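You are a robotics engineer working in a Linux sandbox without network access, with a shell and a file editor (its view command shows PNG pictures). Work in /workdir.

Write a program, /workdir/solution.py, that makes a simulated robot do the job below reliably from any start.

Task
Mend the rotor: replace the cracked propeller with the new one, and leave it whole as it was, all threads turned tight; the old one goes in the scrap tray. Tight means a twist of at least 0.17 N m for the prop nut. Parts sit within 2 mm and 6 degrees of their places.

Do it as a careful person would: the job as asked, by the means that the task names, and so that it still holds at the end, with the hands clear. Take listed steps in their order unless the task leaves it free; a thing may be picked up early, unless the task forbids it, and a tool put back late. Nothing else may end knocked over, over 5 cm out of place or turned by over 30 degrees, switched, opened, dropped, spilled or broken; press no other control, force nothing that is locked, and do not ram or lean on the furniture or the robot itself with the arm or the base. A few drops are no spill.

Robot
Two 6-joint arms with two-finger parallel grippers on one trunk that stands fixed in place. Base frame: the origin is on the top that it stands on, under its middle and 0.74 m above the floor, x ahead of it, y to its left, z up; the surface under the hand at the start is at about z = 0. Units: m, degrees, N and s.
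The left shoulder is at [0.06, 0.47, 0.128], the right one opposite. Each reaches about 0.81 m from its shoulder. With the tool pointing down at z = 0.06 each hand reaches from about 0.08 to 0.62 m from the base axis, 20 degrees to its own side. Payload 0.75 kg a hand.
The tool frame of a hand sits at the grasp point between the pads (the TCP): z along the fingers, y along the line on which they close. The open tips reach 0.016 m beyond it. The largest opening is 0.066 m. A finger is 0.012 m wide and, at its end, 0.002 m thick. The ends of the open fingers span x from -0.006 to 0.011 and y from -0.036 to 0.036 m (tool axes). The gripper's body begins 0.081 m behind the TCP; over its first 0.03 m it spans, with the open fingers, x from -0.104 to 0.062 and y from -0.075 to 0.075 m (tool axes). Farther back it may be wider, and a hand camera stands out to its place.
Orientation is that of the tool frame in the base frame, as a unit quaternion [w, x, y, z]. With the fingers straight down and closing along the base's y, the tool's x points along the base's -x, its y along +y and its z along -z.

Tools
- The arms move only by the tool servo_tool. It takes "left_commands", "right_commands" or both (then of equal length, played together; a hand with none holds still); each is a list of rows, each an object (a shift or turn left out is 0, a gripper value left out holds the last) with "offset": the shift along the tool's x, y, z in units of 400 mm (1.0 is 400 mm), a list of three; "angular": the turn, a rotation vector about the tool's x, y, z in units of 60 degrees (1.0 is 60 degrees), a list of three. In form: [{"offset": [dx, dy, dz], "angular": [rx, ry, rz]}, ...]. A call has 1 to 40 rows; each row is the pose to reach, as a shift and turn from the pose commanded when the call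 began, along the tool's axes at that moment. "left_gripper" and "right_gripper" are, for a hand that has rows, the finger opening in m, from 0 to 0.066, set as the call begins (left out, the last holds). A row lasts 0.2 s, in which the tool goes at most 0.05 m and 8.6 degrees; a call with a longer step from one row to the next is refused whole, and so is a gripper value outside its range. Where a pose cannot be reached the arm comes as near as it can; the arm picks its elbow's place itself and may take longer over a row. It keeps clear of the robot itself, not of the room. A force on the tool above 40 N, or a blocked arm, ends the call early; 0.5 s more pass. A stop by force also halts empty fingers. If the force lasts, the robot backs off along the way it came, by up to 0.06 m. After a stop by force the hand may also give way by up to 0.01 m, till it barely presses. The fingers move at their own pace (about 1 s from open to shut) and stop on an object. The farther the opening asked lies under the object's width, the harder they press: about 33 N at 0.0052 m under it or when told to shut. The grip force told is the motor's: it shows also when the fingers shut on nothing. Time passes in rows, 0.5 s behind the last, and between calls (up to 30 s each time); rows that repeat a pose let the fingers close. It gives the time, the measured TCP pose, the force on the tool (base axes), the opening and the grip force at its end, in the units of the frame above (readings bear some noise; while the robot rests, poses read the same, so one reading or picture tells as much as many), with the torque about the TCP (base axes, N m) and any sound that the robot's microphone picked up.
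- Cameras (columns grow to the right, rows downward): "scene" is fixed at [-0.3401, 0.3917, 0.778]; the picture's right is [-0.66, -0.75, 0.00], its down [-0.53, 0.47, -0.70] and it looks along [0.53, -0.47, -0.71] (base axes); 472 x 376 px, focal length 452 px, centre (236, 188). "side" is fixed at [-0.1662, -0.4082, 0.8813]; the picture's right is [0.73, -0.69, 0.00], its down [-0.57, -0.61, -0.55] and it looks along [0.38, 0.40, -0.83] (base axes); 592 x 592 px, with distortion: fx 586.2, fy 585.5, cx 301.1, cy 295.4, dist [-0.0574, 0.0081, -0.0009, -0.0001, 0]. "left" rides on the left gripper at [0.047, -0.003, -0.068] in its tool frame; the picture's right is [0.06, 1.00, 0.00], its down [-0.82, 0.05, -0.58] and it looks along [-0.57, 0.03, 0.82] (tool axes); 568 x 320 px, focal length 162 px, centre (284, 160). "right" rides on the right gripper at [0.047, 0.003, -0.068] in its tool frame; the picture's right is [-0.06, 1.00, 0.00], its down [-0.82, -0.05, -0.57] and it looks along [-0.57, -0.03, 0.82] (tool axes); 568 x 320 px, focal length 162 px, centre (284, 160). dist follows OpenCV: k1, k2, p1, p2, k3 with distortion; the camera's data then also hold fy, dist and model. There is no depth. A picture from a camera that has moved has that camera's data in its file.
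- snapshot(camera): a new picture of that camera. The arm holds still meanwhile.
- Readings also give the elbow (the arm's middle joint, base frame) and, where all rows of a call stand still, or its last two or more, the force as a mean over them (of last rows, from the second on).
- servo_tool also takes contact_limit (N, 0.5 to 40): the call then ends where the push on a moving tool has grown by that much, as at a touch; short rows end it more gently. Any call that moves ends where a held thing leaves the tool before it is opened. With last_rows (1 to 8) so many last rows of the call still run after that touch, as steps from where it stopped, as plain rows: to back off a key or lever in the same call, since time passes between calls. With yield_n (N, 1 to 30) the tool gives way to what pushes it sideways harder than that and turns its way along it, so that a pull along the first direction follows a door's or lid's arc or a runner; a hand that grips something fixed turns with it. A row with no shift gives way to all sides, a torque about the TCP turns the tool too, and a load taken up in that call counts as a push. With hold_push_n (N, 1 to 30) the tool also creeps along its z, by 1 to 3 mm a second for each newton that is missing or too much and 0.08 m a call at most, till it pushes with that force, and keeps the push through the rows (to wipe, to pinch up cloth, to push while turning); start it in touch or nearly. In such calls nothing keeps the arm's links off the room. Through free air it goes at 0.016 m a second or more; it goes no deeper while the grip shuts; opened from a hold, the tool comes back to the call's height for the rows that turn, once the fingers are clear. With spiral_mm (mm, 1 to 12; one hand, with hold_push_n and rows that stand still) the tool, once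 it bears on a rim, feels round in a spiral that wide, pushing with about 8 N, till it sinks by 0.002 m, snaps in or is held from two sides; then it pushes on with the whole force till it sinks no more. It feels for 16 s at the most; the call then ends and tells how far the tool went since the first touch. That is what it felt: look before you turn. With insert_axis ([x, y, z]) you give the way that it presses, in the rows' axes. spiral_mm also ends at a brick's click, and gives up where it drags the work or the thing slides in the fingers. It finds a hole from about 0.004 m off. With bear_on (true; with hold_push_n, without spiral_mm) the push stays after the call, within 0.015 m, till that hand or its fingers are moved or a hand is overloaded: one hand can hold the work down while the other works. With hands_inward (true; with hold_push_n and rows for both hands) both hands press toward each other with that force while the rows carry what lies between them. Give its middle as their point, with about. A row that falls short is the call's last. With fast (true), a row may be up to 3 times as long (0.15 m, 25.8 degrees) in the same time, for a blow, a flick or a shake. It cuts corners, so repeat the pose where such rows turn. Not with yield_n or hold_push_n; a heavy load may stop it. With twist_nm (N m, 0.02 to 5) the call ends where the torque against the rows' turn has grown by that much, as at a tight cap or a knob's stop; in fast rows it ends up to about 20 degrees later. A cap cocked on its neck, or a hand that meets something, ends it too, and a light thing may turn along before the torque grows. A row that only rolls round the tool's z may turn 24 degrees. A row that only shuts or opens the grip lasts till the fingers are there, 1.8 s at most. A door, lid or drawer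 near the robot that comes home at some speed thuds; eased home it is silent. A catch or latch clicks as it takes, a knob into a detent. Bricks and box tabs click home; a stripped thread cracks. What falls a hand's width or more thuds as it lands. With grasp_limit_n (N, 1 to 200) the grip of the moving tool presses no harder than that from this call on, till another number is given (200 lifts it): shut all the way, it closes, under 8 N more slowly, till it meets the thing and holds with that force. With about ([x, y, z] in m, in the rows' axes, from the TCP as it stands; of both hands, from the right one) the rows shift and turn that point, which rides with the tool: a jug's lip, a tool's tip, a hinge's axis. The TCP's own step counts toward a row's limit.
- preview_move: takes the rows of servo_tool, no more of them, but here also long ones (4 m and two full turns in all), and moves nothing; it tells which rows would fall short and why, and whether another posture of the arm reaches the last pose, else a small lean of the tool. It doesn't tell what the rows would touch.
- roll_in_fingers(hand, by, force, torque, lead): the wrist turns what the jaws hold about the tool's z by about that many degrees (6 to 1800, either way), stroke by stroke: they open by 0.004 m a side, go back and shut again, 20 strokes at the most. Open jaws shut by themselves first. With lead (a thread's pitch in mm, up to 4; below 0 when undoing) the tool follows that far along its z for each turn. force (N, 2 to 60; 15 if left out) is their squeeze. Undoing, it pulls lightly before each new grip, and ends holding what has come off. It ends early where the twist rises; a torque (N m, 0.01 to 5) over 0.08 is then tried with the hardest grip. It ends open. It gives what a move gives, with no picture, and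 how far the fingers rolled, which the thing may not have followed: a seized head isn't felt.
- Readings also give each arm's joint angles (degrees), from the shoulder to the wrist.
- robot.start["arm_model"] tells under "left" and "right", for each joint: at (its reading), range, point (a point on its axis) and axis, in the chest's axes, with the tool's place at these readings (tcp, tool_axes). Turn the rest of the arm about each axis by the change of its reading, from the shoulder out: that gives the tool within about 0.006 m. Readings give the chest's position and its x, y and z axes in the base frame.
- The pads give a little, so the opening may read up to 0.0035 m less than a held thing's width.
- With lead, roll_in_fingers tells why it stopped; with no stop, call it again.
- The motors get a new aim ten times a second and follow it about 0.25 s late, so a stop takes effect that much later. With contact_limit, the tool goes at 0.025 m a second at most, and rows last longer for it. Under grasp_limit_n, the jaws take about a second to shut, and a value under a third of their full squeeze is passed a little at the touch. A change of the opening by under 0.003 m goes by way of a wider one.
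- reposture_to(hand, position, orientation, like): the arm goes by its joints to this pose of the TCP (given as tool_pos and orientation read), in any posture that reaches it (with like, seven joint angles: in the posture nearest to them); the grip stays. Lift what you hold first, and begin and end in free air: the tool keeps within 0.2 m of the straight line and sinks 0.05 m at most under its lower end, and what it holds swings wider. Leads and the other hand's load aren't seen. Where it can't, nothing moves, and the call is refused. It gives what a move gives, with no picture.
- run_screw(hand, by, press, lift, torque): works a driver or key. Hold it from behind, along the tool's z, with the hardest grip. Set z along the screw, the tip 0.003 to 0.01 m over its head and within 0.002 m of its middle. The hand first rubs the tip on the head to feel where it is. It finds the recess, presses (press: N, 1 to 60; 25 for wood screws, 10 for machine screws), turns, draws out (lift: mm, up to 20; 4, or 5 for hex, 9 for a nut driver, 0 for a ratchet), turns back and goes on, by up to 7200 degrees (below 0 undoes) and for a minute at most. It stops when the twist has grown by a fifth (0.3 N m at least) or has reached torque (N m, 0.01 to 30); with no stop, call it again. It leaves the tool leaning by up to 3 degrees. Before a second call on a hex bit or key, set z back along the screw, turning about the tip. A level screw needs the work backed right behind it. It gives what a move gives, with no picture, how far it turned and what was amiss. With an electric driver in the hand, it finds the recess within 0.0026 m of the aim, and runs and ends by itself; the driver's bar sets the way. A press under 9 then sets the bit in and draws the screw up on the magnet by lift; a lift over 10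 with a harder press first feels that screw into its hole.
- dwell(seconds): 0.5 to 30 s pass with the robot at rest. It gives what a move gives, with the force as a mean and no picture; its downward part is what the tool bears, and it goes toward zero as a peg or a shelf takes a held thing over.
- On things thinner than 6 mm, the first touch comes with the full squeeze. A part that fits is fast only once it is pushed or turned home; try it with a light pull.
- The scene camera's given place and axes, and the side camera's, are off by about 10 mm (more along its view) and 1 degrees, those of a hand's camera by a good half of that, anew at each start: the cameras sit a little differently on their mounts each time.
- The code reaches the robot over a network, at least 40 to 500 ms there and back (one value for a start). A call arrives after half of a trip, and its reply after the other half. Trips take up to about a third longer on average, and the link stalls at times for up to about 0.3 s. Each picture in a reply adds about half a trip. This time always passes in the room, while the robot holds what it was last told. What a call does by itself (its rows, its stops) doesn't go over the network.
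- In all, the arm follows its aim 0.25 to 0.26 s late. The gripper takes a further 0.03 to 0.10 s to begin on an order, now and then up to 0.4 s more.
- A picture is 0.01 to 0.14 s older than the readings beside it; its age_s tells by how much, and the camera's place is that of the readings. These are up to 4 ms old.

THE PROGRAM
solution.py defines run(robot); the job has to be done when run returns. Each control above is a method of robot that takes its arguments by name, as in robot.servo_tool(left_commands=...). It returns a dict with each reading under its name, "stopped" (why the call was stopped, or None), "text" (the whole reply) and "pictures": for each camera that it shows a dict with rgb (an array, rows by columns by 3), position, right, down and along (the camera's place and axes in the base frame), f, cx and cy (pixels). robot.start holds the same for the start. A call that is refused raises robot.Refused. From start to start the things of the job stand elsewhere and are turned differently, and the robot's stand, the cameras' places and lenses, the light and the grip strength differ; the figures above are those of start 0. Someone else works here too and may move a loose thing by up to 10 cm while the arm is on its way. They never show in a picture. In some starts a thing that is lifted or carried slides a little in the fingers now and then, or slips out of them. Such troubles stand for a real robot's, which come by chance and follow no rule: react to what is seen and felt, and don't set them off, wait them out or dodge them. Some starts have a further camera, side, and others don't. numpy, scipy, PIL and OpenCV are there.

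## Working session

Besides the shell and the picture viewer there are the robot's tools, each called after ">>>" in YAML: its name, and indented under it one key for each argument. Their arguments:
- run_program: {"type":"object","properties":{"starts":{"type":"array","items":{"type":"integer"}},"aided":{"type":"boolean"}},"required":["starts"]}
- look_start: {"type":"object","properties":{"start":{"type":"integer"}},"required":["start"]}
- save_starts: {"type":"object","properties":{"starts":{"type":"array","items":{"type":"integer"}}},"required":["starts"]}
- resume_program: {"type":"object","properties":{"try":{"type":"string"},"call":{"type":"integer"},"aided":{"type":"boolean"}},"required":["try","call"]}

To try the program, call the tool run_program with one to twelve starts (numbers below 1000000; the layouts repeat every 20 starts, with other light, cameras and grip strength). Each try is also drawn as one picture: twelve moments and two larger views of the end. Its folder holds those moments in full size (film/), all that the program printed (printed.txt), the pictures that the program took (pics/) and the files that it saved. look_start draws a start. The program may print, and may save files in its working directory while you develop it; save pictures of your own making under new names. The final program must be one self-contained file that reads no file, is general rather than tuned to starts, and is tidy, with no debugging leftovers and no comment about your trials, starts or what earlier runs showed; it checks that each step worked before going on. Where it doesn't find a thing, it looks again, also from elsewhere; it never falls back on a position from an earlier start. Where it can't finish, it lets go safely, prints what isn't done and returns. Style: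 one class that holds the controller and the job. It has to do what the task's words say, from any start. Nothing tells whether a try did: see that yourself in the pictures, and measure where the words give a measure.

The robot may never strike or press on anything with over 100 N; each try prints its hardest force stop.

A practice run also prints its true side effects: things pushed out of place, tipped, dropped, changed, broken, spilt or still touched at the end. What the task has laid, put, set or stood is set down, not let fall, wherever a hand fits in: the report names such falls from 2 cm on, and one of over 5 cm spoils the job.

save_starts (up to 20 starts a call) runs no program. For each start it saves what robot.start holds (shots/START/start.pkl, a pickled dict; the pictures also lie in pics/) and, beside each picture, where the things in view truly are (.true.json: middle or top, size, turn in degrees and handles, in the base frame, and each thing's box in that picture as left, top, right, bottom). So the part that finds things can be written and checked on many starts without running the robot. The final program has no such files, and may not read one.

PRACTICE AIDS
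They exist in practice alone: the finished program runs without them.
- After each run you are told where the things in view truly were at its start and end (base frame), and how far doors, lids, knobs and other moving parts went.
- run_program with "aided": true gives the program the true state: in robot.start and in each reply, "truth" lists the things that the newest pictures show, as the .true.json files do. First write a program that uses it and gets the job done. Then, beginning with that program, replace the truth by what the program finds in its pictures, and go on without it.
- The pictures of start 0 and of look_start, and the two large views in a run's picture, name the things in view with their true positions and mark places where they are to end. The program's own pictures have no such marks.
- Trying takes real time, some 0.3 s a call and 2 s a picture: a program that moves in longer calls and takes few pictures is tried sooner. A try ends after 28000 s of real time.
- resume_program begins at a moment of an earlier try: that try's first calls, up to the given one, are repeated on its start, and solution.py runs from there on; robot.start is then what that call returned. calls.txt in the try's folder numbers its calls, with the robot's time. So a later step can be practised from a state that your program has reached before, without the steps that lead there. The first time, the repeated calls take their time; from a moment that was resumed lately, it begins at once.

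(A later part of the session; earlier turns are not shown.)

>>> run_program:
  starts: [1200,1201,1203,1206,1212,1214,1217,1218]
  aided: true

```text
start 1200: the program ran to its end; ended at 566 s after 361 calls; force stops 0; side effects: none; picture: runs/072_start1200/film.png
truly, at the start (base frame, m): new propeller middle [0.142, -0.246, 0.007], turned -161.0 degrees; prop washer middle [0.2, 0.01, 0.13], turned -90.0 degrees; prop nut middle [0.2, 0.01, 0.144], turned -90.0 degrees; cracked propeller middle [0.2, 0.01, 0.119], turned -90.0 degrees; scrap tray top [0.255, 0.26, 0.004], turned -90.0 degrees; leaflet middle [0.494, -0.093, 0.133], turned -84.0 degrees; scrap tray middle [0.255, 0.26, 0.014], turned -90.0 degrees; peg board middle [0.23, -0.23, 0.008], turned -90.0 degrees
truly, at the end (base frame, m): new propeller middle [0.2, 0.01, 0.119], turned -90.0 degrees; prop washer middle [0.2, 0.01, 0.13], turned 165.0 degrees; prop nut middle [0.2, 0.01, 0.144], turned 139.0 degrees; cracked propeller middle [0.254, 0.258, 0.011], turned 0.0 degrees; scrap tray top [0.255, 0.26, 0.004], turned -90.0 degrees; scrap tray middle [0.255, 0.26, 0.014], turned -90.0 degrees; peg board middle [0.23, -0.23, 0.008], turned -90.0 degrees; leaflet middle [0.494, -0.093, 0.133], turned -84.0 degrees

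start 1201: the program ran to its end; ended at 678 s after 432 calls; force stops 0; side effects: none; picture: runs/072_start1201/film.png
truly, at the start (base frame, m): new propeller middle [0.215, -0.311, 0.012], turned -57.0 degrees; prop washer middle [0.25, 0.01, 0.13], turned -90.0 degrees; prop nut middle [0.25, 0.01, 0.144], turned -90.0 degrees; cracked propeller middle [0.25, 0.01, 0.119], turned -90.0 degrees; scrap tray top [0.305, 0.26, 0.004], turned -90.0 degrees; peg board middle [0.254, -0.269, 0.008], turned -65.0 degrees; leaflet middle [0.516, -0.077, 0.133], turned -93.0 degrees; scrap tray middle [0.305, 0.26, 0.014], turned -90.0 degrees
truly, at the end (base frame, m): new propeller middle [0.25, 0.01, 0.119], turned -90.0 degrees; prop washer middle [0.25, 0.01, 0.13], turned -106.0 degrees; prop nut middle [0.25, 0.01, 0.144], turned 162.0 degrees; cracked propeller middle [0.301, 0.255, 0.011], turned 1.0 degrees; scrap tray top [0.305, 0.26, 0.004], turned -90.0 degrees; peg board middle [0.254, -0.269, 0.008], turned -64.0 degrees; scrap tray middle [0.305, 0.26, 0.014], turned -90.0 degrees

start 1203: the program ran to its end; ended at 557 s after 369 calls; force stops 0; side effects: none; picture: runs/072_start1203/film.png
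truly, at the start (base frame, m): new propeller middle [0.229, -0.357, 0.013], turned 68.0 degrees; prop washer middle [0.2, 0.01, 0.13], turned -90.0 degrees; prop nut middle [0.2, 0.01, 0.144], turned -90.0 degrees; cracked propeller middle [0.2, 0.01, 0.119], turned -90.0 degrees; scrap tray top [0.255, 0.26, 0.004], turned -90.0 degrees; scrap tray middle [0.255, 0.26, 0.014], turned -90.0 degrees; leaflet middle [0.534, -0.101, 0.133], turned -90.0 degrees; peg board middle [0.173, -0.288, 0.008], turned -82.0 degrees
truly, at the end (base frame, m): new propeller middle [0.2, 0.01, 0.119], turned 90.0 degrees; prop washer middle [0.2, 0.01, 0.13], turned 159.0 degrees; prop nut middle [0.2, 0.01, 0.144], turned 90.0 degrees; cracked propeller middle [0.251, 0.256, 0.011], turned -3.0 degrees; scrap tray top [0.255, 0.26, 0.004], turned -90.0 degrees; scrap tray middle [0.255, 0.26, 0.014], turned -90.0 degrees; peg board middle [0.173, -0.288, 0.008], turned -82.0 degrees

start 1206: the program ran to its end; ended at 551 s after 371 calls; force stops 0; side effects: none; picture: runs/072_start1206/film.png
truly, at the start (base frame, m): new propeller middle [0.228, -0.335, 0.013], turned 33.0 degrees; prop washer middle [0.25, 0.01, 0.13], turned -90.0 degrees; prop nut middle [0.25, 0.01, 0.144], turned -90.0 degrees; cracked propeller middle [0.25, 0.01, 0.119], turned -90.0 degrees; scrap tray top [0.305, 0.26, 0.004], turned -90.0 degrees; scrap tray middle [0.305, 0.26, 0.014], turned -90.0 degrees; peg board middle [0.169, -0.296, 0.008], turned -66.0 degrees; leaflet middle [0.586, -0.087, 0.133], turned -91.0 degrees
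truly, at the end (base frame, m): new propeller middle [0.25, 0.01, 0.119], turned 89.0 degrees; prop washer middle [0.25, 0.01, 0.13], turned -105.0 degrees; prop nut middle [0.25, 0.01, 0.144], turned 178.0 degrees; cracked propeller middle [0.306, 0.264, 0.011], turned -1.0 degrees; scrap tray top [0.305, 0.266, 0.004], turned -90.0 degrees; peg board middle [0.168, -0.295, 0.008], turned -66.0 degrees; scrap tray middle [0.305, 0.266, 0.014], turned -90.0 degrees

start 1212: the program ran to its end; ended at 643 s after 364 calls; force stops 0; side effects: none; picture: runs/072_start1212/film.png
truly, at the start (base frame, m): new propeller middle [0.312, -0.254, 0.013], turned -180.0 degrees; prop washer middle [0.3, -0.04, 0.13], turned -90.0 degrees; prop nut middle [0.3, -0.04, 0.144], turned -90.0 degrees; cracked propeller middle [0.3, -0.04, 0.119], turned -90.0 degrees; scrap tray top [0.355, 0.21, 0.004], turned -90.0 degrees; scrap tray middle [0.355, 0.21, 0.014], turned -90.0 degrees; peg board middle [0.316, -0.329, 0.008], turned -74.0 degrees; leaflet middle [0.639, -0.159, 0.133], turned -95.0 degrees
truly, at the end (base frame, m): new propeller middle [0.3, -0.04, 0.119], turned -89.0 degrees; prop washer middle [0.3, -0.04, 0.13], turned -85.0 degrees; prop nut middle [0.3, -0.04, 0.144], turned 153.0 degrees; cracked propeller middle [0.361, 0.211, 0.011], turned -1.0 degrees; scrap tray top [0.355, 0.217, 0.004], turned -90.0 degrees; peg board middle [0.315, -0.325, 0.008], turned -75.0 degrees; scrap tray middle [0.355, 0.217, 0.014], turned -90.0 degrees

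start 1214: the program ran to its end; ended at 651 s after 416 calls; force stops 0; side effects: none; picture: runs/072_start1214/film.png
truly, at the start (base frame, m): new propeller middle [0.323, -0.377, 0.007], turned -4.0 degrees; prop washer middle [0.25, 0.01, 0.13], turned -90.0 degrees; prop nut middle [0.25, 0.01, 0.144], turned -90.0 degrees; cracked propeller middle [0.25, 0.01, 0.119], turned -90.0 degrees; scrap tray top [0.305, 0.26, 0.004], turned -90.0 degrees; peg board middle [0.28, -0.23, 0.008], turned -90.0 degrees; scrap tray middle [0.305, 0.26, 0.014], turned -90.0 degrees; leaflet middle [0.607, -0.018, 0.133], turned -88.0 degrees
truly, at the end (base frame, m): new propeller middle [0.25, 0.01, 0.119], turned 90.0 degrees; prop washer middle [0.25, 0.01, 0.13], turned -82.0 degrees; prop nut middle [0.25, 0.01, 0.144], turned 165.0 degrees; cracked propeller middle [0.3, 0.266, 0.011], turned 0.0 degrees; scrap tray top [0.305, 0.268, 0.004], turned -90.0 degrees; scrap tray middle [0.305, 0.268, 0.014], turned -90.0 degrees; peg board middle [0.28, -0.23, 0.008], turned -90.0 degrees

start 1217: the program ran to its end; ended at 525 s after 375 calls; force stops 0; side effects: none; picture: runs/072_start1217/film.png
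truly, at the start (base frame, m): new propeller middle [0.243, -0.265, 0.011], turned 62.0 degrees; prop washer middle [0.1, -0.09, 0.13], turned -90.0 degrees; prop nut middle [0.1, -0.09, 0.144], turned -90.0 degrees; cracked propeller middle [0.1, -0.09, 0.119], turned -90.0 degrees; scrap tray top [0.155, 0.16, 0.004], turned -90.0 degrees; leaflet middle [0.451, -0.138, 0.133], turned -94.0 degrees; peg board middle [0.173, -0.322, 0.008], turned -103.0 degrees
truly, at the end (base frame, m): new propeller middle [0.1, -0.09, 0.119], turned 89.0 degrees; prop washer middle [0.1, -0.089, 0.13], turned 16.0 degrees; prop nut middle [0.1, -0.09, 0.144], turned 146.0 degrees; cracked propeller middle [0.155, 0.161, 0.011], turned 0.0 degrees; scrap tray top [0.155, 0.16, 0.004], turned -90.0 degrees; peg board middle [0.173, -0.322, 0.008], turned -103.0 degrees; leaflet middle [0.451, -0.138, 0.133], turned -94.0 degrees; scrap tray middle [0.155, 0.16, 0.014], turned -90.0 degrees

start 1218: the program ran to its end; ended at 607 s after 361 calls; force stops 0; side effects: none; picture: runs/072_start1218/film.png
truly, at the start (base frame, m): new propeller middle [0.134, -0.208, 0.013], turned 56.0 degrees; prop washer middle [0.15, 0.01, 0.13], turned -90.0 degrees; prop nut middle [0.15, 0.01, 0.144], turned -90.0 degrees; cracked propeller middle [0.15, 0.01, 0.119], turned -90.0 degrees; scrap tray top [0.205, 0.26, 0.004], turned -90.0 degrees; leaflet middle [0.465, -0.056, 0.133], turned -83.0 degrees; scrap tray middle [0.205, 0.26, 0.014], turned -90.0 degrees; peg board middle [0.117, -0.241, 0.008], turned -83.0 degrees
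truly, at the end (base frame, m): new propeller middle [0.15, 0.01, 0.119], turned 90.0 degrees; prop washer middle [0.15, 0.01, 0.13], turned -95.0 degrees; prop nut middle [0.15, 0.01, 0.144], turned -164.0 degrees; cracked propeller middle [0.207, 0.259, 0.011], turned 1.0 degrees; scrap tray top [0.205, 0.26, 0.004], turned -90.0 degrees; scrap tray middle [0.205, 0.26, 0.014], turned -90.0 degrees; peg board middle [0.112, -0.239, 0.008], turned -82.0 degrees
```

```bash
cd /workdir/dev && cat final.sh && ./final.sh && cp ../solution.py final_v7.py && cd .. && grep -nE "open\(|pickle|truth|DEV|self\.note" solution.py; wc solution.py; md5sum solution.py dev/final_v*.py; python3 -m py_compile solution.py && echo ok
```

```text
#!/bin/bash
cd /workdir/dev
python3 - <<'P'
src=open('head.py').read()+open('job.py').read()
lines=[l for l in src.split('\n') if 'self.note(' not in l and '# DEV' not in l]
out='\n'.join(lines).rstrip('\n')+'\n\n\ndef run(robot):\n    RotorRepair(robot).run()\n'
out=out.replace('except RuntimeError as error:\n                if attempt ==','except RuntimeError:\n                if attempt ==')
open('final.py','w').write(out)
for i,l in enumerate(out.split('\n'),1):
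    if len(l)>120: print('long',i,len(l))
P
python3 -m py_compile final.py && cp final.py ../solution.py
 1096  6734 57301 solution.py
ac4ea9d0df7e049dba0c760e43030900  solution.py
40b4d2918f6b6ec1ab0e36670f5aadf7  dev/final_v1.py
159c403f62266c31dbc956fd7aa96381  dev/final_v2.py
ee2a724a8f051115bf8d3a40fdc69eb4  dev/final_v3.py
a88081c99715139ebbd60df42c5e56b1  dev/final_v4.py
2a2b098ce7c1af3fb9a56917f466065a  dev/final_v5.py
df466501ca58627eed0724719c82bddb  dev/final_v6.py
ac4ea9d0df7e049dba0c760e43030900  dev/final_v7.py
ok
```

```bash
cd /workdir && sed -n 1,420p solution.py
```

```text
"""Mend the rotor: change the cracked propeller on the thrust stand.

Lengths are in mm and angles in degrees; poses are 4x4 matrices. The arms' readings are some
millimetres and degrees off, so each hand measures with its own camera where things lie in the
frame of its own readings, and moves in that frame.
"""
from contextlib import suppress
from functools import partial
from itertools import product
from types import SimpleNamespace

import cv2
import numpy as np
from scipy.spatial.transform import Rotation

HANDS = ('left', 'right')
SIDE = {'left': 1, 'right': -1}
OPEN = 66.0
TIP = 16.0
WRIST = 200.0
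REACH = 588.0
CRUISE = 210.0

# Directions in log-RGB along which a body stands out from what surrounds it.
DARK = (-1 / 3, -1 / 3, -1 / 3)
LIGHT = (1 / 3, 1 / 3, 1 / 3)
BLUE = (-1.0, 0.0, 1.0)
WARM = (1.5, 0.5, -2.0)
WOOD = (1.5, 0.7, -1.4)
RED = (1.0, -1.0, 0.0)
ANY = (0.0, 0.0, 0.0)


def pose(x=0.0, y=0.0, z=0.0, rx=0.0, ry=0.0, rz=0.0):
    """A shift and a rotation vector as a matrix."""
    out = np.eye(4)
    out[:3, :3] = Rotation.from_rotvec([rx, ry, rz], degrees=True).as_matrix()
    out[:3, 3] = x, y, z
    return out


def vector(matrix):
    """The inverse of pose()."""
    return np.r_[matrix[:3, 3], Rotation.from_matrix(matrix[:3, :3]).as_rotvec(degrees=True)]


def inverse(matrix):
    return np.linalg.inv(matrix)


def transform(matrix, points):
    return np.asarray(points) @ matrix[:3, :3].T + matrix[:3, 3]


def wrap(angle, period=360.0):
    return (angle + period / 2) % period - period / 2


def heading(direction):
    return np.degrees(np.arctan2(direction[1], direction[0]))


def turned(place, rotation):
    """A pose turned about its own origin by a rotation vector in the base frame."""
    out = pose(0, 0, 0, *rotation) @ place
    out[:3, 3] = place[:3, 3]
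    return out


def tilt(direction):
    """The rotation vector that leans the vertical over into a direction."""
    axis = np.cross((0, 0, 1), direction)
    return axis * np.degrees(np.arccos(np.clip(direction[2], -1, 1))) / max(np.linalg.norm(axis), 1e-9)


def down(x, y, z, yaw):
    """A tool pose with the fingers straight down and the camera on the side opposite to yaw."""
    return pose(x, y, z, rz=yaw) @ pose(ry=180)


def cylinder(radius, *heights):
    angles = np.linspace(0, 2 * np.pi, 40, endpoint=False)
    return np.array([[radius * np.cos(a), radius * np.sin(a), z] for z in heights for a in angles])


def box(xs, ys, zs):
    return np.array([[x, y, z] for x in xs for y in ys for z in zs], float)


def body(corners, cue=None, margin=3, weight=1.0):
    """A convex body. Its outline is matched if it has a cue; it hides what lies behind it if it has a margin."""
    return SimpleNamespace(corners=corners, cue=cue, margin=margin, weight=weight)


def project(view, points):
    return points[..., :2] / np.maximum(points[..., 2:], 1.0) * view.focal + view.centre


def sample(image, pixels):
    flat = pixels.astype(np.float32).reshape(-1, pixels.shape[-2], 2)
    parts = [cv2.remap(image, flat[i:i + 30000], None, cv2.INTER_LINEAR, borderMode=cv2.BORDER_REPLICATE)
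             for i in range(0, len(flat), 30000)]
    return np.concatenate(parts).reshape(pixels.shape[:-1] + image.shape[2:])


def log_colours(view, mask, blur):
    """The picture's log colours; not a number where it is masked or ends."""
    levels = np.log(cv2.GaussianBlur(view.image, (0, 0), blur) + 12)
    levels[mask > 0] = levels[[0, -1]] = levels[:, [0, -1]] = np.nan
    return levels


def outline(view, place, bodies, mask, gap=1.5):
    """Visible points on the silhouettes of bodies, listed front to back, and the mask of what they hide."""
    mask = mask.copy()
    height, width = mask.shape
    to_camera = inverse(view.camera) @ place
    found, whole = [(np.zeros((0, 3)), np.zeros((0, 2)), np.zeros((0, 3)), np.zeros(0), np.zeros(0))], 0
    for index, item in enumerate(bodies):
        seen = transform(to_camera, item.corners)
        ahead = seen[:, 2] > 5
        if ahead.sum() < 3:
            continue
        pixels = project(view, seen[ahead])
        hull = cv2.convexHull(pixels.astype(np.float32), returnPoints=False)[:, 0]
        if item.cue and ahead.all():
            step = pixels[np.roll(hull, -1)] - pixels[hull]
            length = np.linalg.norm(step, axis=1)
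            run = np.r_[0, np.cumsum(length)]
            at = np.linspace(0, run[-1], int(np.clip(run[-1] / gap, 12, 600)), endpoint=False) + 1e-3
            side = np.searchsorted(run, at) - 1
            a, b = hull[side], np.roll(hull, -1)[side]
            t = (at - run[side]) / length[side]
            u, v = np.rint(pixels[a] + t[:, None] * step[side]).astype(int).T
            t = (t * seen[a, 2] / (t * seen[a, 2] + (1 - t) * seen[b, 2]))[:, None]
            keep = (u > 3) & (u < width - 4) & (v > 3) & (v < height - 4)
            keep[keep] = mask[v[keep], u[keep]] == 0
            count, whole = keep.sum(), whole + len(keep)
            found.append(((item.corners[a] * (1 - t) + item.corners[b] * t)[keep],
                          (step[side][:, ::-1] * (1, -1) / length[side, None])[keep],
                          np.tile(item.cue, (count, 1)), np.full(count, item.weight), np.full(count, index)))
        if item.margin:
            polygon = np.rint(np.clip(pixels[hull], -3000, 3000)).astype(np.int32)
            cv2.fillConvexPoly(mask, polygon, 1)
            cv2.polylines(mask, [polygon], True, 1, item.margin)
    points, normals, cues, weights, owners = map(np.concatenate, zip(*found))
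    return SimpleNamespace(points=points, normals=normals, cues=cues, weights=weights, owners=owners, mask=mask,
                           whole=whole)


def contrast(difference, cues):
    """How well a difference of log colours across an edge agrees with its cue."""
    return np.where(cues.any(-1), (difference * cues).sum(-1), 0.6 * np.linalg.norm(difference, axis=-1))


def find_edges(view, pixels, edge, reach):
    """The offset along each normal to the likeliest edge with the right contrast, and how clear it is."""
    steps = np.arange(-reach - 2, reach + 2.01, 0.5)
    profile = sample(view.image, pixels[:, None] + steps[None, :, None] * edge.normals[:, None])
    slope = np.linalg.norm(profile[:, 2:] - profile[:, :-2], axis=2)[:, 2:-2]
    level = np.log(profile + 12)
    across = level[:, :-8] + level[:, 1:-7] - level[:, 8:] - level[:, 7:-1]
    agreement = np.clip(2 * contrast(across, edge.cues[:, None]), 0, 1)
    middle, steps = slope[:, 1:-1], steps[4:-4]
    peak = (middle >= slope[:, :-2]) & (middle >= slope[:, 2:])
    merit = np.sqrt(middle) * agreement * peak * np.exp(-0.5 * (steps / reach) ** 2)
    row, best = np.arange(len(pixels)), merit.argmax(1)
    a, b, c = slope[row, best], slope[row, best + 1], slope[row, best + 2]
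    offset = steps[best] + 0.25 * (a - c) / np.minimum(a - 2 * b + c, -1e-3)
    return offset, (merit[row, best] > 0) * agreement[row, best] * np.clip(b / 15, 0, 1)


def search(view, place, bodies, mask, spans, pivot=np.eye(4), blur=2.5, count=1):
    """The best poses of a grid about place, 25 mm apart at least; spans gives (range, step) by axis."""
    edge = outline(view, place, bodies, view.clear, gap=1.5 * blur)
    if len(edge.points) < 8:
        return [place]
    axes = [np.arange(-spans[k][0], spans[k][0] + 1e-6, spans[k][1]) if k in spans else [0.0]
            for k in ('x', 'y', 'z', 'rx', 'ry', 'rz')]
    grid = np.stack(np.meshgrid(*axes), -1).reshape(-1, 6)
    levels = log_colours(view, mask, blur / 2)
    to_camera = inverse(view.camera) @ place @ pivot
    points = transform(inverse(pivot), edge.points)
    merit = []
    for part in np.array_split(grid, len(grid) // 4000 + 1):
        turn = Rotation.from_rotvec(part[:, 3:], degrees=True).as_matrix()
        pixels = project(view, transform(to_camera, points @ turn.transpose(0, 2, 1) + part[:, None, :3]))
        across = sample(levels, pixels - blur * edge.normals) - sample(levels, pixels + blur * edge.normals)
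        merit.append(np.clip(np.nan_to_num(contrast(across, edge.cues)), 0, 0.6) @ edge.weights)
    merit, best = np.concatenate(merit), []
    for _ in range(count):
        best.append(grid[merit.argmax()])
        merit[np.linalg.norm(grid[:, :3] - best[-1][:3], axis=1) < 25] = -1
    return [place @ pivot @ pose(*b) @ inverse(pivot) for b in best]


def fit(view, place, bodies, mask, sigma, pivot=np.eye(4), prior=None, reaches=(5, 3.5, 2.5, 2, 2)):
    """Refine a pose on the picture's edges. sigma tells how far it may lie from the prior, about the pivot."""
    origin = (place if prior is None else prior) @ pivot
    current = place @ pivot
    stiffness = np.diag(np.asarray(sigma, float) ** -2)
    for reach in reaches:
        edge = outline(view, current @ inverse(pivot), bodies, mask)
        if len(edge.points) < 8:
            return SimpleNamespace(place=place, score=0.0, shares=np.zeros(len(bodies)))
        points = transform(inverse(pivot), edge.points)
        target = project(view, transform(inverse(view.camera) @ current, points))
        offset, clarity = find_edges(view, target, edge, reach)
        target += offset[:, None] * edge.normals
        for narrowing in 0.6 ** np.arange(4):
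            to_camera = inverse(view.camera) @ current
            seen = transform(to_camera, points)
            error = ((target - project(view, seen)) * edge.normals).sum(1)
            weight = clarity * edge.weights / (1 + (error / max(0.35, 0.45 * reach * narrowing)) ** 2) ** 2 / 0.36
            shift = np.c_[edge.normals, -(edge.normals * seen[:, :2]).sum(1) / seen[:, 2]] * view.focal / seen[:, 2:]
            shift = shift @ to_camera[:3, :3]
            jacobian = np.c_[shift, np.radians(np.cross(points, shift))]
            pull = jacobian.T @ (weight * error) - stiffness @ vector(inverse(origin) @ current)
            current = current @ pose(*np.linalg.solve(jacobian.T @ (jacobian * weight[:, None]) + stiffness, pull))
    matched = clarity * (np.abs(error) < 0.9)
    shares = [matched[edge.owners == k].sum() / max(8, (edge.owners == k).sum()) for k in range(len(bodies))]
    # A short piece of an otherwise hidden outline matches any edge, so it must not score high.
    score = matched.sum() / max(len(matched), min(0.45 * edge.whole, 130))
    return SimpleNamespace(place=current @ inverse(pivot), score=score, shares=np.array(shares))


def moved(bodies, place, matched=True):
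    return [body(transform(place, b.corners), b.cue if matched else None, b.margin, b.weight) for b in bodies]


def legible(view, bodies):
    """A view and bodies to match. Where glare washes wood out, the highlights are stretched and any edge counts."""
    if all(b.cue != WOOD for b in bodies) or np.median(view.image[view.mask == 0]) < 240:
        return view, bodies
    image = np.interp(view.image, (0, 215, 255), (0, 90, 255)).astype(np.float32)
    return (SimpleNamespace(**dict(vars(view), image=image)),
            [body(b.corners, ANY if b.cue == WOOD else b.cue, b.margin, b.weight) for b in bodies])


def fingers(corners, opening, cue=None, margin=7):
    return [body((corners + (0, opening / 2, 0)) * (1, side, 1), cue, margin) for side in (-1, 1)]


def propeller(cue):
    """Bore, pin holes, blade roots, hub and blades; the blades lie along y."""
    sections = ((19, 8.0, 2.4), (62, 13.7, 3.4), (104, 11.0, 1.7), (128, 7.4, 0.4), (141, 2.4, 0.0))
    blade = np.array([[s * width, radius, 6.5 - s * rise] for radius, width, rise in sections for s in (1, -1)])
    return ([body(cylinder(4.17, 13), DARK, 0, 2)]
            + [body(cylinder(1.76, 13) + (s * 10.85, 0, 0), DARK, 0, 2) for s in (-1, 1)]
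            + [body(box((-8, 8), (s * 12, s * 19), (2, 11)), margin=1) for s in (-1, 1)]
            + [body(cylinder(16.5, 0, 13), cue)] + [body(blade * (s, s, 1), cue, 5) for s in (-1, 1)])


# One finger, in the tool frame, with y counted outward from its pad.
FINGER_TIP = np.array([[12.53, 10.78, -4], [9.11, 0.03, 16.04], [-1.22, 0.01, 16.01], [-17.85, 4.65, -30]])
FINGER = np.r_[FINGER_TIP, [[9.1, 2.5, 16], [18, 22, -30], [18, 4, -30], [-18, 22, -30], [24, 40, -55],
                            [-31, 4, -55], [24, 4, -55]]]

# Each part has its frame at the middle of its underside; the stand has its own on the table, under the shaft.
NUT = [body(cylinder(4.33, 19), DARK, 0), body(cylinder(14.5, 3.2, 19), WARM)]
WASHER = [body(cylinder(4.7, 9), ANY, 0), body(cylinder(15.5, 0, 9), BLUE)]
TRAY = [body(np.r_[box((-165, 165), (-47, 47), (0, 28)), box((-157, 157), (-55, 55), (0, 28))], RED)]
TRAY_RIM = np.r_[box(range(-164, 165, 8), (-54, 54), (14, 28)), box((-164, 164), range(-48, 49, 8), (14, 28))]
BLADES = box((-14, 0, 14), range(-140, 141, 10), (112, 125))
BLADE_TIPS = box((0,), (-140, 140), (6.5,))
SHAFT_TOP, THREAD_PITCH, THREAD_TURNS = 148.0, 1.25, 6.1
STAND = [body(cylinder(4, 112, SHAFT_TOP)), body(cylinder(17.3, 107, 112)), body(box((-7, 7), (-32, -20), (80, 104))),
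         body(cylinder(23.96, 107.3), BLUE), body(box((15, 62), (-16, 16), (30, 85)), margin=4),
         body(cylinder(28.0, 73.1, 74.7), LIGHT, weight=0.5), body(box((-62, -28), (-35, 35), (8, 22)), margin=2),
         body(box((-60, 60), (-60, 60), (0, 8)), DARK)]
HOVER = SHAFT_TOP + 18
STROKE = 320.0
THREAD_TOP = 134 + THREAD_PITCH * THREAD_TURNS
ATTEMPTS = 5

# Shares of an outline that must match: as a rule, and where a part has the colour of what lies behind it.
SURE, FAINT = 0.55, 0.35

# Cross sections of the half open hand: z, least x, greatest x and half width, in the tool frame.
HAND = np.array([[-200, -104, 62, 75], [-81, -104, 62, 75], [-68, -35, 55, 70], [-55, -31, 24, 65],
                 [-30, -18, 18, 47], [-4, -8, 13, 36], [16, -2, 10, 28]], float)

# Where the left hand goes to look over the table (x, y, yaw); the right hand mirrors it.
LOOKOUTS = ((230, 330, -90), (180, 200, -40), (280, 130, -140), (250, 400, -10), (260, 300, -175), (230, 330, 70))


def part(name, bodies, width, height, seat, offset, state):
    """A loose part. seat is the height of its underside on the stand, offset its place across the fingertips."""
    return SimpleNamespace(name=name, bodies=bodies, width=width, height=height, seat=seat, offset=offset,
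                           bladed=len(bodies) > 2, state=state, place=None, grip=None, spot=None)


class RotorRepair:
    def __init__(self, robot):
        self.robot = robot
        self.state = dict(robot.start)
        self.shoulder = {h: 1000 * (np.array(self.state['chest position']) + self.state['arm_model'][h]['point'][1])
                         for h in HANDS}
        self.level = {h: np.zeros(3) for h in HANDS}
        self.command = {h: self.reading(h) for h in HANDS}
        self.mount = {h: inverse(self.reading(h)) @ self.camera_pose(self.state['pictures'][h]) for h in HANDS}
        self.nut = part('prop nut', NUT, 29, 19, 134, 0.0, 'on')
        self.washer = part('prop washer', WASHER, 31, 9, 125, 3.0, 'on')
        self.old = part('cracked propeller', propeller(WARM), 33, 13, 112, 3.0, 'on')
        self.new = part('new propeller', propeller(WOOD), 33, 13, 112, 3.0, 'loose')
        self.parts = self.nut, self.washer, self.old, self.new
        self.stand = {}
        self.tray = self.obstacles = self.fitter = self.busy = None

    # ------------------------------------------------------------------ readings

    def reading(self, hand):
        w, x, y, z = self.state[hand + '_orientation']
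        return pose(*1000 * np.array(self.state[hand + '_tool_pos']),
                    *Rotation.from_quat([x, y, z, w]).as_rotvec(degrees=True))

    def azimuth(self, hand, place):
        """The yaw at which the wrist is in the middle of its range."""
        return heading(place[:2, 3] - self.shoulder[hand][:2])

    def levelled(self, hand, place, sign=1):
        """A pose as read, corrected for the hand's unread tilt; with sign -1, the way back."""
        return turned(place, sign * pose(rz=self.azimuth(hand, place))[:3, :3] @ self.level[hand])

    def tool(self, hand):
        return self.levelled(hand, self.reading(hand))

    def aim(self, hand):
        return self.levelled(hand, self.command[hand])

    def opening(self, hand):
        return 1000 * self.state[hand + '_opening']

    def reaches(self, hand, place):
        wrist = transform(self.levelled(hand, place, -1), (0, 0, -WRIST))
        return np.linalg.norm(wrist - self.shoulder[hand]) < REACH

    def nearer(self, place):
        return min(HANDS, key=lambda h: np.linalg.norm(place[:2, 3] - self.shoulder[h][:2]))

    # ------------------------------------------------------------------ motion

    def send(self, hand, steps, opening=None, **options):
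        """Play steps (shift and rotation vector from the present command); tell whether they ran to their end."""
        options[hand + '_commands'] = [{'offset': (s[:3] / 400).tolist(), 'angular': (s[3:] / 60).tolist()}
                                       for s in steps]
        if opening is not None:
            options[hand + '_gripper'] = float(np.clip(opening, 0, OPEN)) / 1000
        self.state.update(self.robot.servo_tool(**options))
        if self.state['stopped'] or 'hold_push_n' in options:
            self.command[hand] = self.reading(hand)
        else:
            self.command[hand] = self.command[hand] @ pose(*steps[-1])
        for item in self.parts:
            if item.state == 'held' and not self.holds(hand, item):
                raise RuntimeError(f'the {item.name} has slipped out of the fingers')
        return not self.state['stopped']

    def split(self, hand, place):
        """Position, lean and yaw of a tool pose, with the yaw inside the wrist's range."""
        lean, middle = tilt(-place[:3, 2]), self.azimuth(hand, place)
        return np.r_[place[:3, 3], lean, middle + wrap(heading(-turned(place, -lean)[:3, 0]) - middle)]

    def move(self, hand, target, opening=None, step=30.0):
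        """Aim at a pose along a straight line, bent only where it would graze the trunk."""
        first, last = self.split(hand, self.aim(hand)), self.split(hand, target)
        change, middle = last - first, (first + last) / 2
        if np.hypot(*middle[:2]) < min(160, np.hypot(*first[:2]), np.hypot(*last[:2])) - 15:
            middle[:2] *= 185 / np.hypot(*middle[:2])
            for end in (pose(*middle[:6]) @ down(0, 0, 0, middle[6]), target):
                self.move(hand, end, opening, step)
            return
        turn = np.linalg.norm(change[3:6]) + abs(change[6])
        count = int(np.ceil(max(np.linalg.norm(change[:3]) / step, turn / 8, 1e-6)))
        path = [self.levelled(hand, pose(*p[:6]) @ down(0, 0, 0, p[6]), -1)
                for p in np.linspace(first, last, count + 1)[1:]]
        for i in range(0, count, 20):
            back = inverse(self.command[hand])
            if not self.send(hand, [vector(back @ p) for p in path[i:i + 20]], opening):
                raise RuntimeError(self.state['stopped'])

    def travel(self, hand, target, opening=None, step=30.0):
        """Rise, cross above everything on the table, and come down to a pose."""
        start = self.aim(hand)
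        change = self.split(hand, target) - self.split(hand, start)
        if np.linalg.norm(change[:2]) > 60 or np.linalg.norm(change[3:]) > 25:
            for end in (start, target):
                if end[2, 3] < CRUISE - 15:
                    self.move(hand, pose(z=CRUISE - end[2, 3]) @ end, opening, step)
        self.move(hand, target, opening, step)

    def miss(self, hand, target):
        """How far the tool is from a pose: shift and rotation vector in the base frame."""
        now = self.tool(hand)
        return np.r_[now[:3, 3] - target[:3, 3], vector(now @ inverse(target))[3:]]

    def eased(self, hand, target, limit=1.2):
        """The target, pitched a little about its TCP so that the shoulder, which sticks most, can stay put."""
        wrist, goal = (transform(p, (0, 0, -WRIST)) for p in (self.tool(hand), target))
        forearm = wrist - 1000 * np.array(self.state[hand + '_elbow'])
        axis = pose(rz=self.azimuth(hand, target))[:3, 1]
        lever = forearm @ np.cross(axis, goal - target[:3, 3])
        pitch = np.degrees(forearm @ (wrist - goal) * lever / (lever ** 2 + 1e8))
        return turned(target, axis * np.clip(pitch, -limit, limit))

    def settle(self, hand, target, across, along, stride=12.0):
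        """Correct the aim until the soft arm really reads the pose; give up where something is in the way."""
        gain, before = 0.7, np.inf
        for _ in range(18):
            miss = self.miss(hand, self.eased(hand, target))
            if np.hypot(*miss[:2]) < across and abs(miss[2]) < along and np.linalg.norm(miss[3:]) < 0.7 + across / 2:
                return True
            if np.linalg.norm(self.state[hand + '_wrist_force']) > 24 or abs(self.miss(hand, self.aim(hand))[2]) > 45:
                break
            stuck = abs(miss[2]) > along and abs(miss[2] - before) < 0.5
            gain, before = min(1.5 * gain, 2.0) if stuck else 0.7, miss[2]
            shift = np.clip(-miss[:3] * (0.7, 0.7, gain), -stride, stride)
            self.move(hand, pose(*shift) @ turned(self.aim(hand), -0.7 * miss[3:]))
        return False
```

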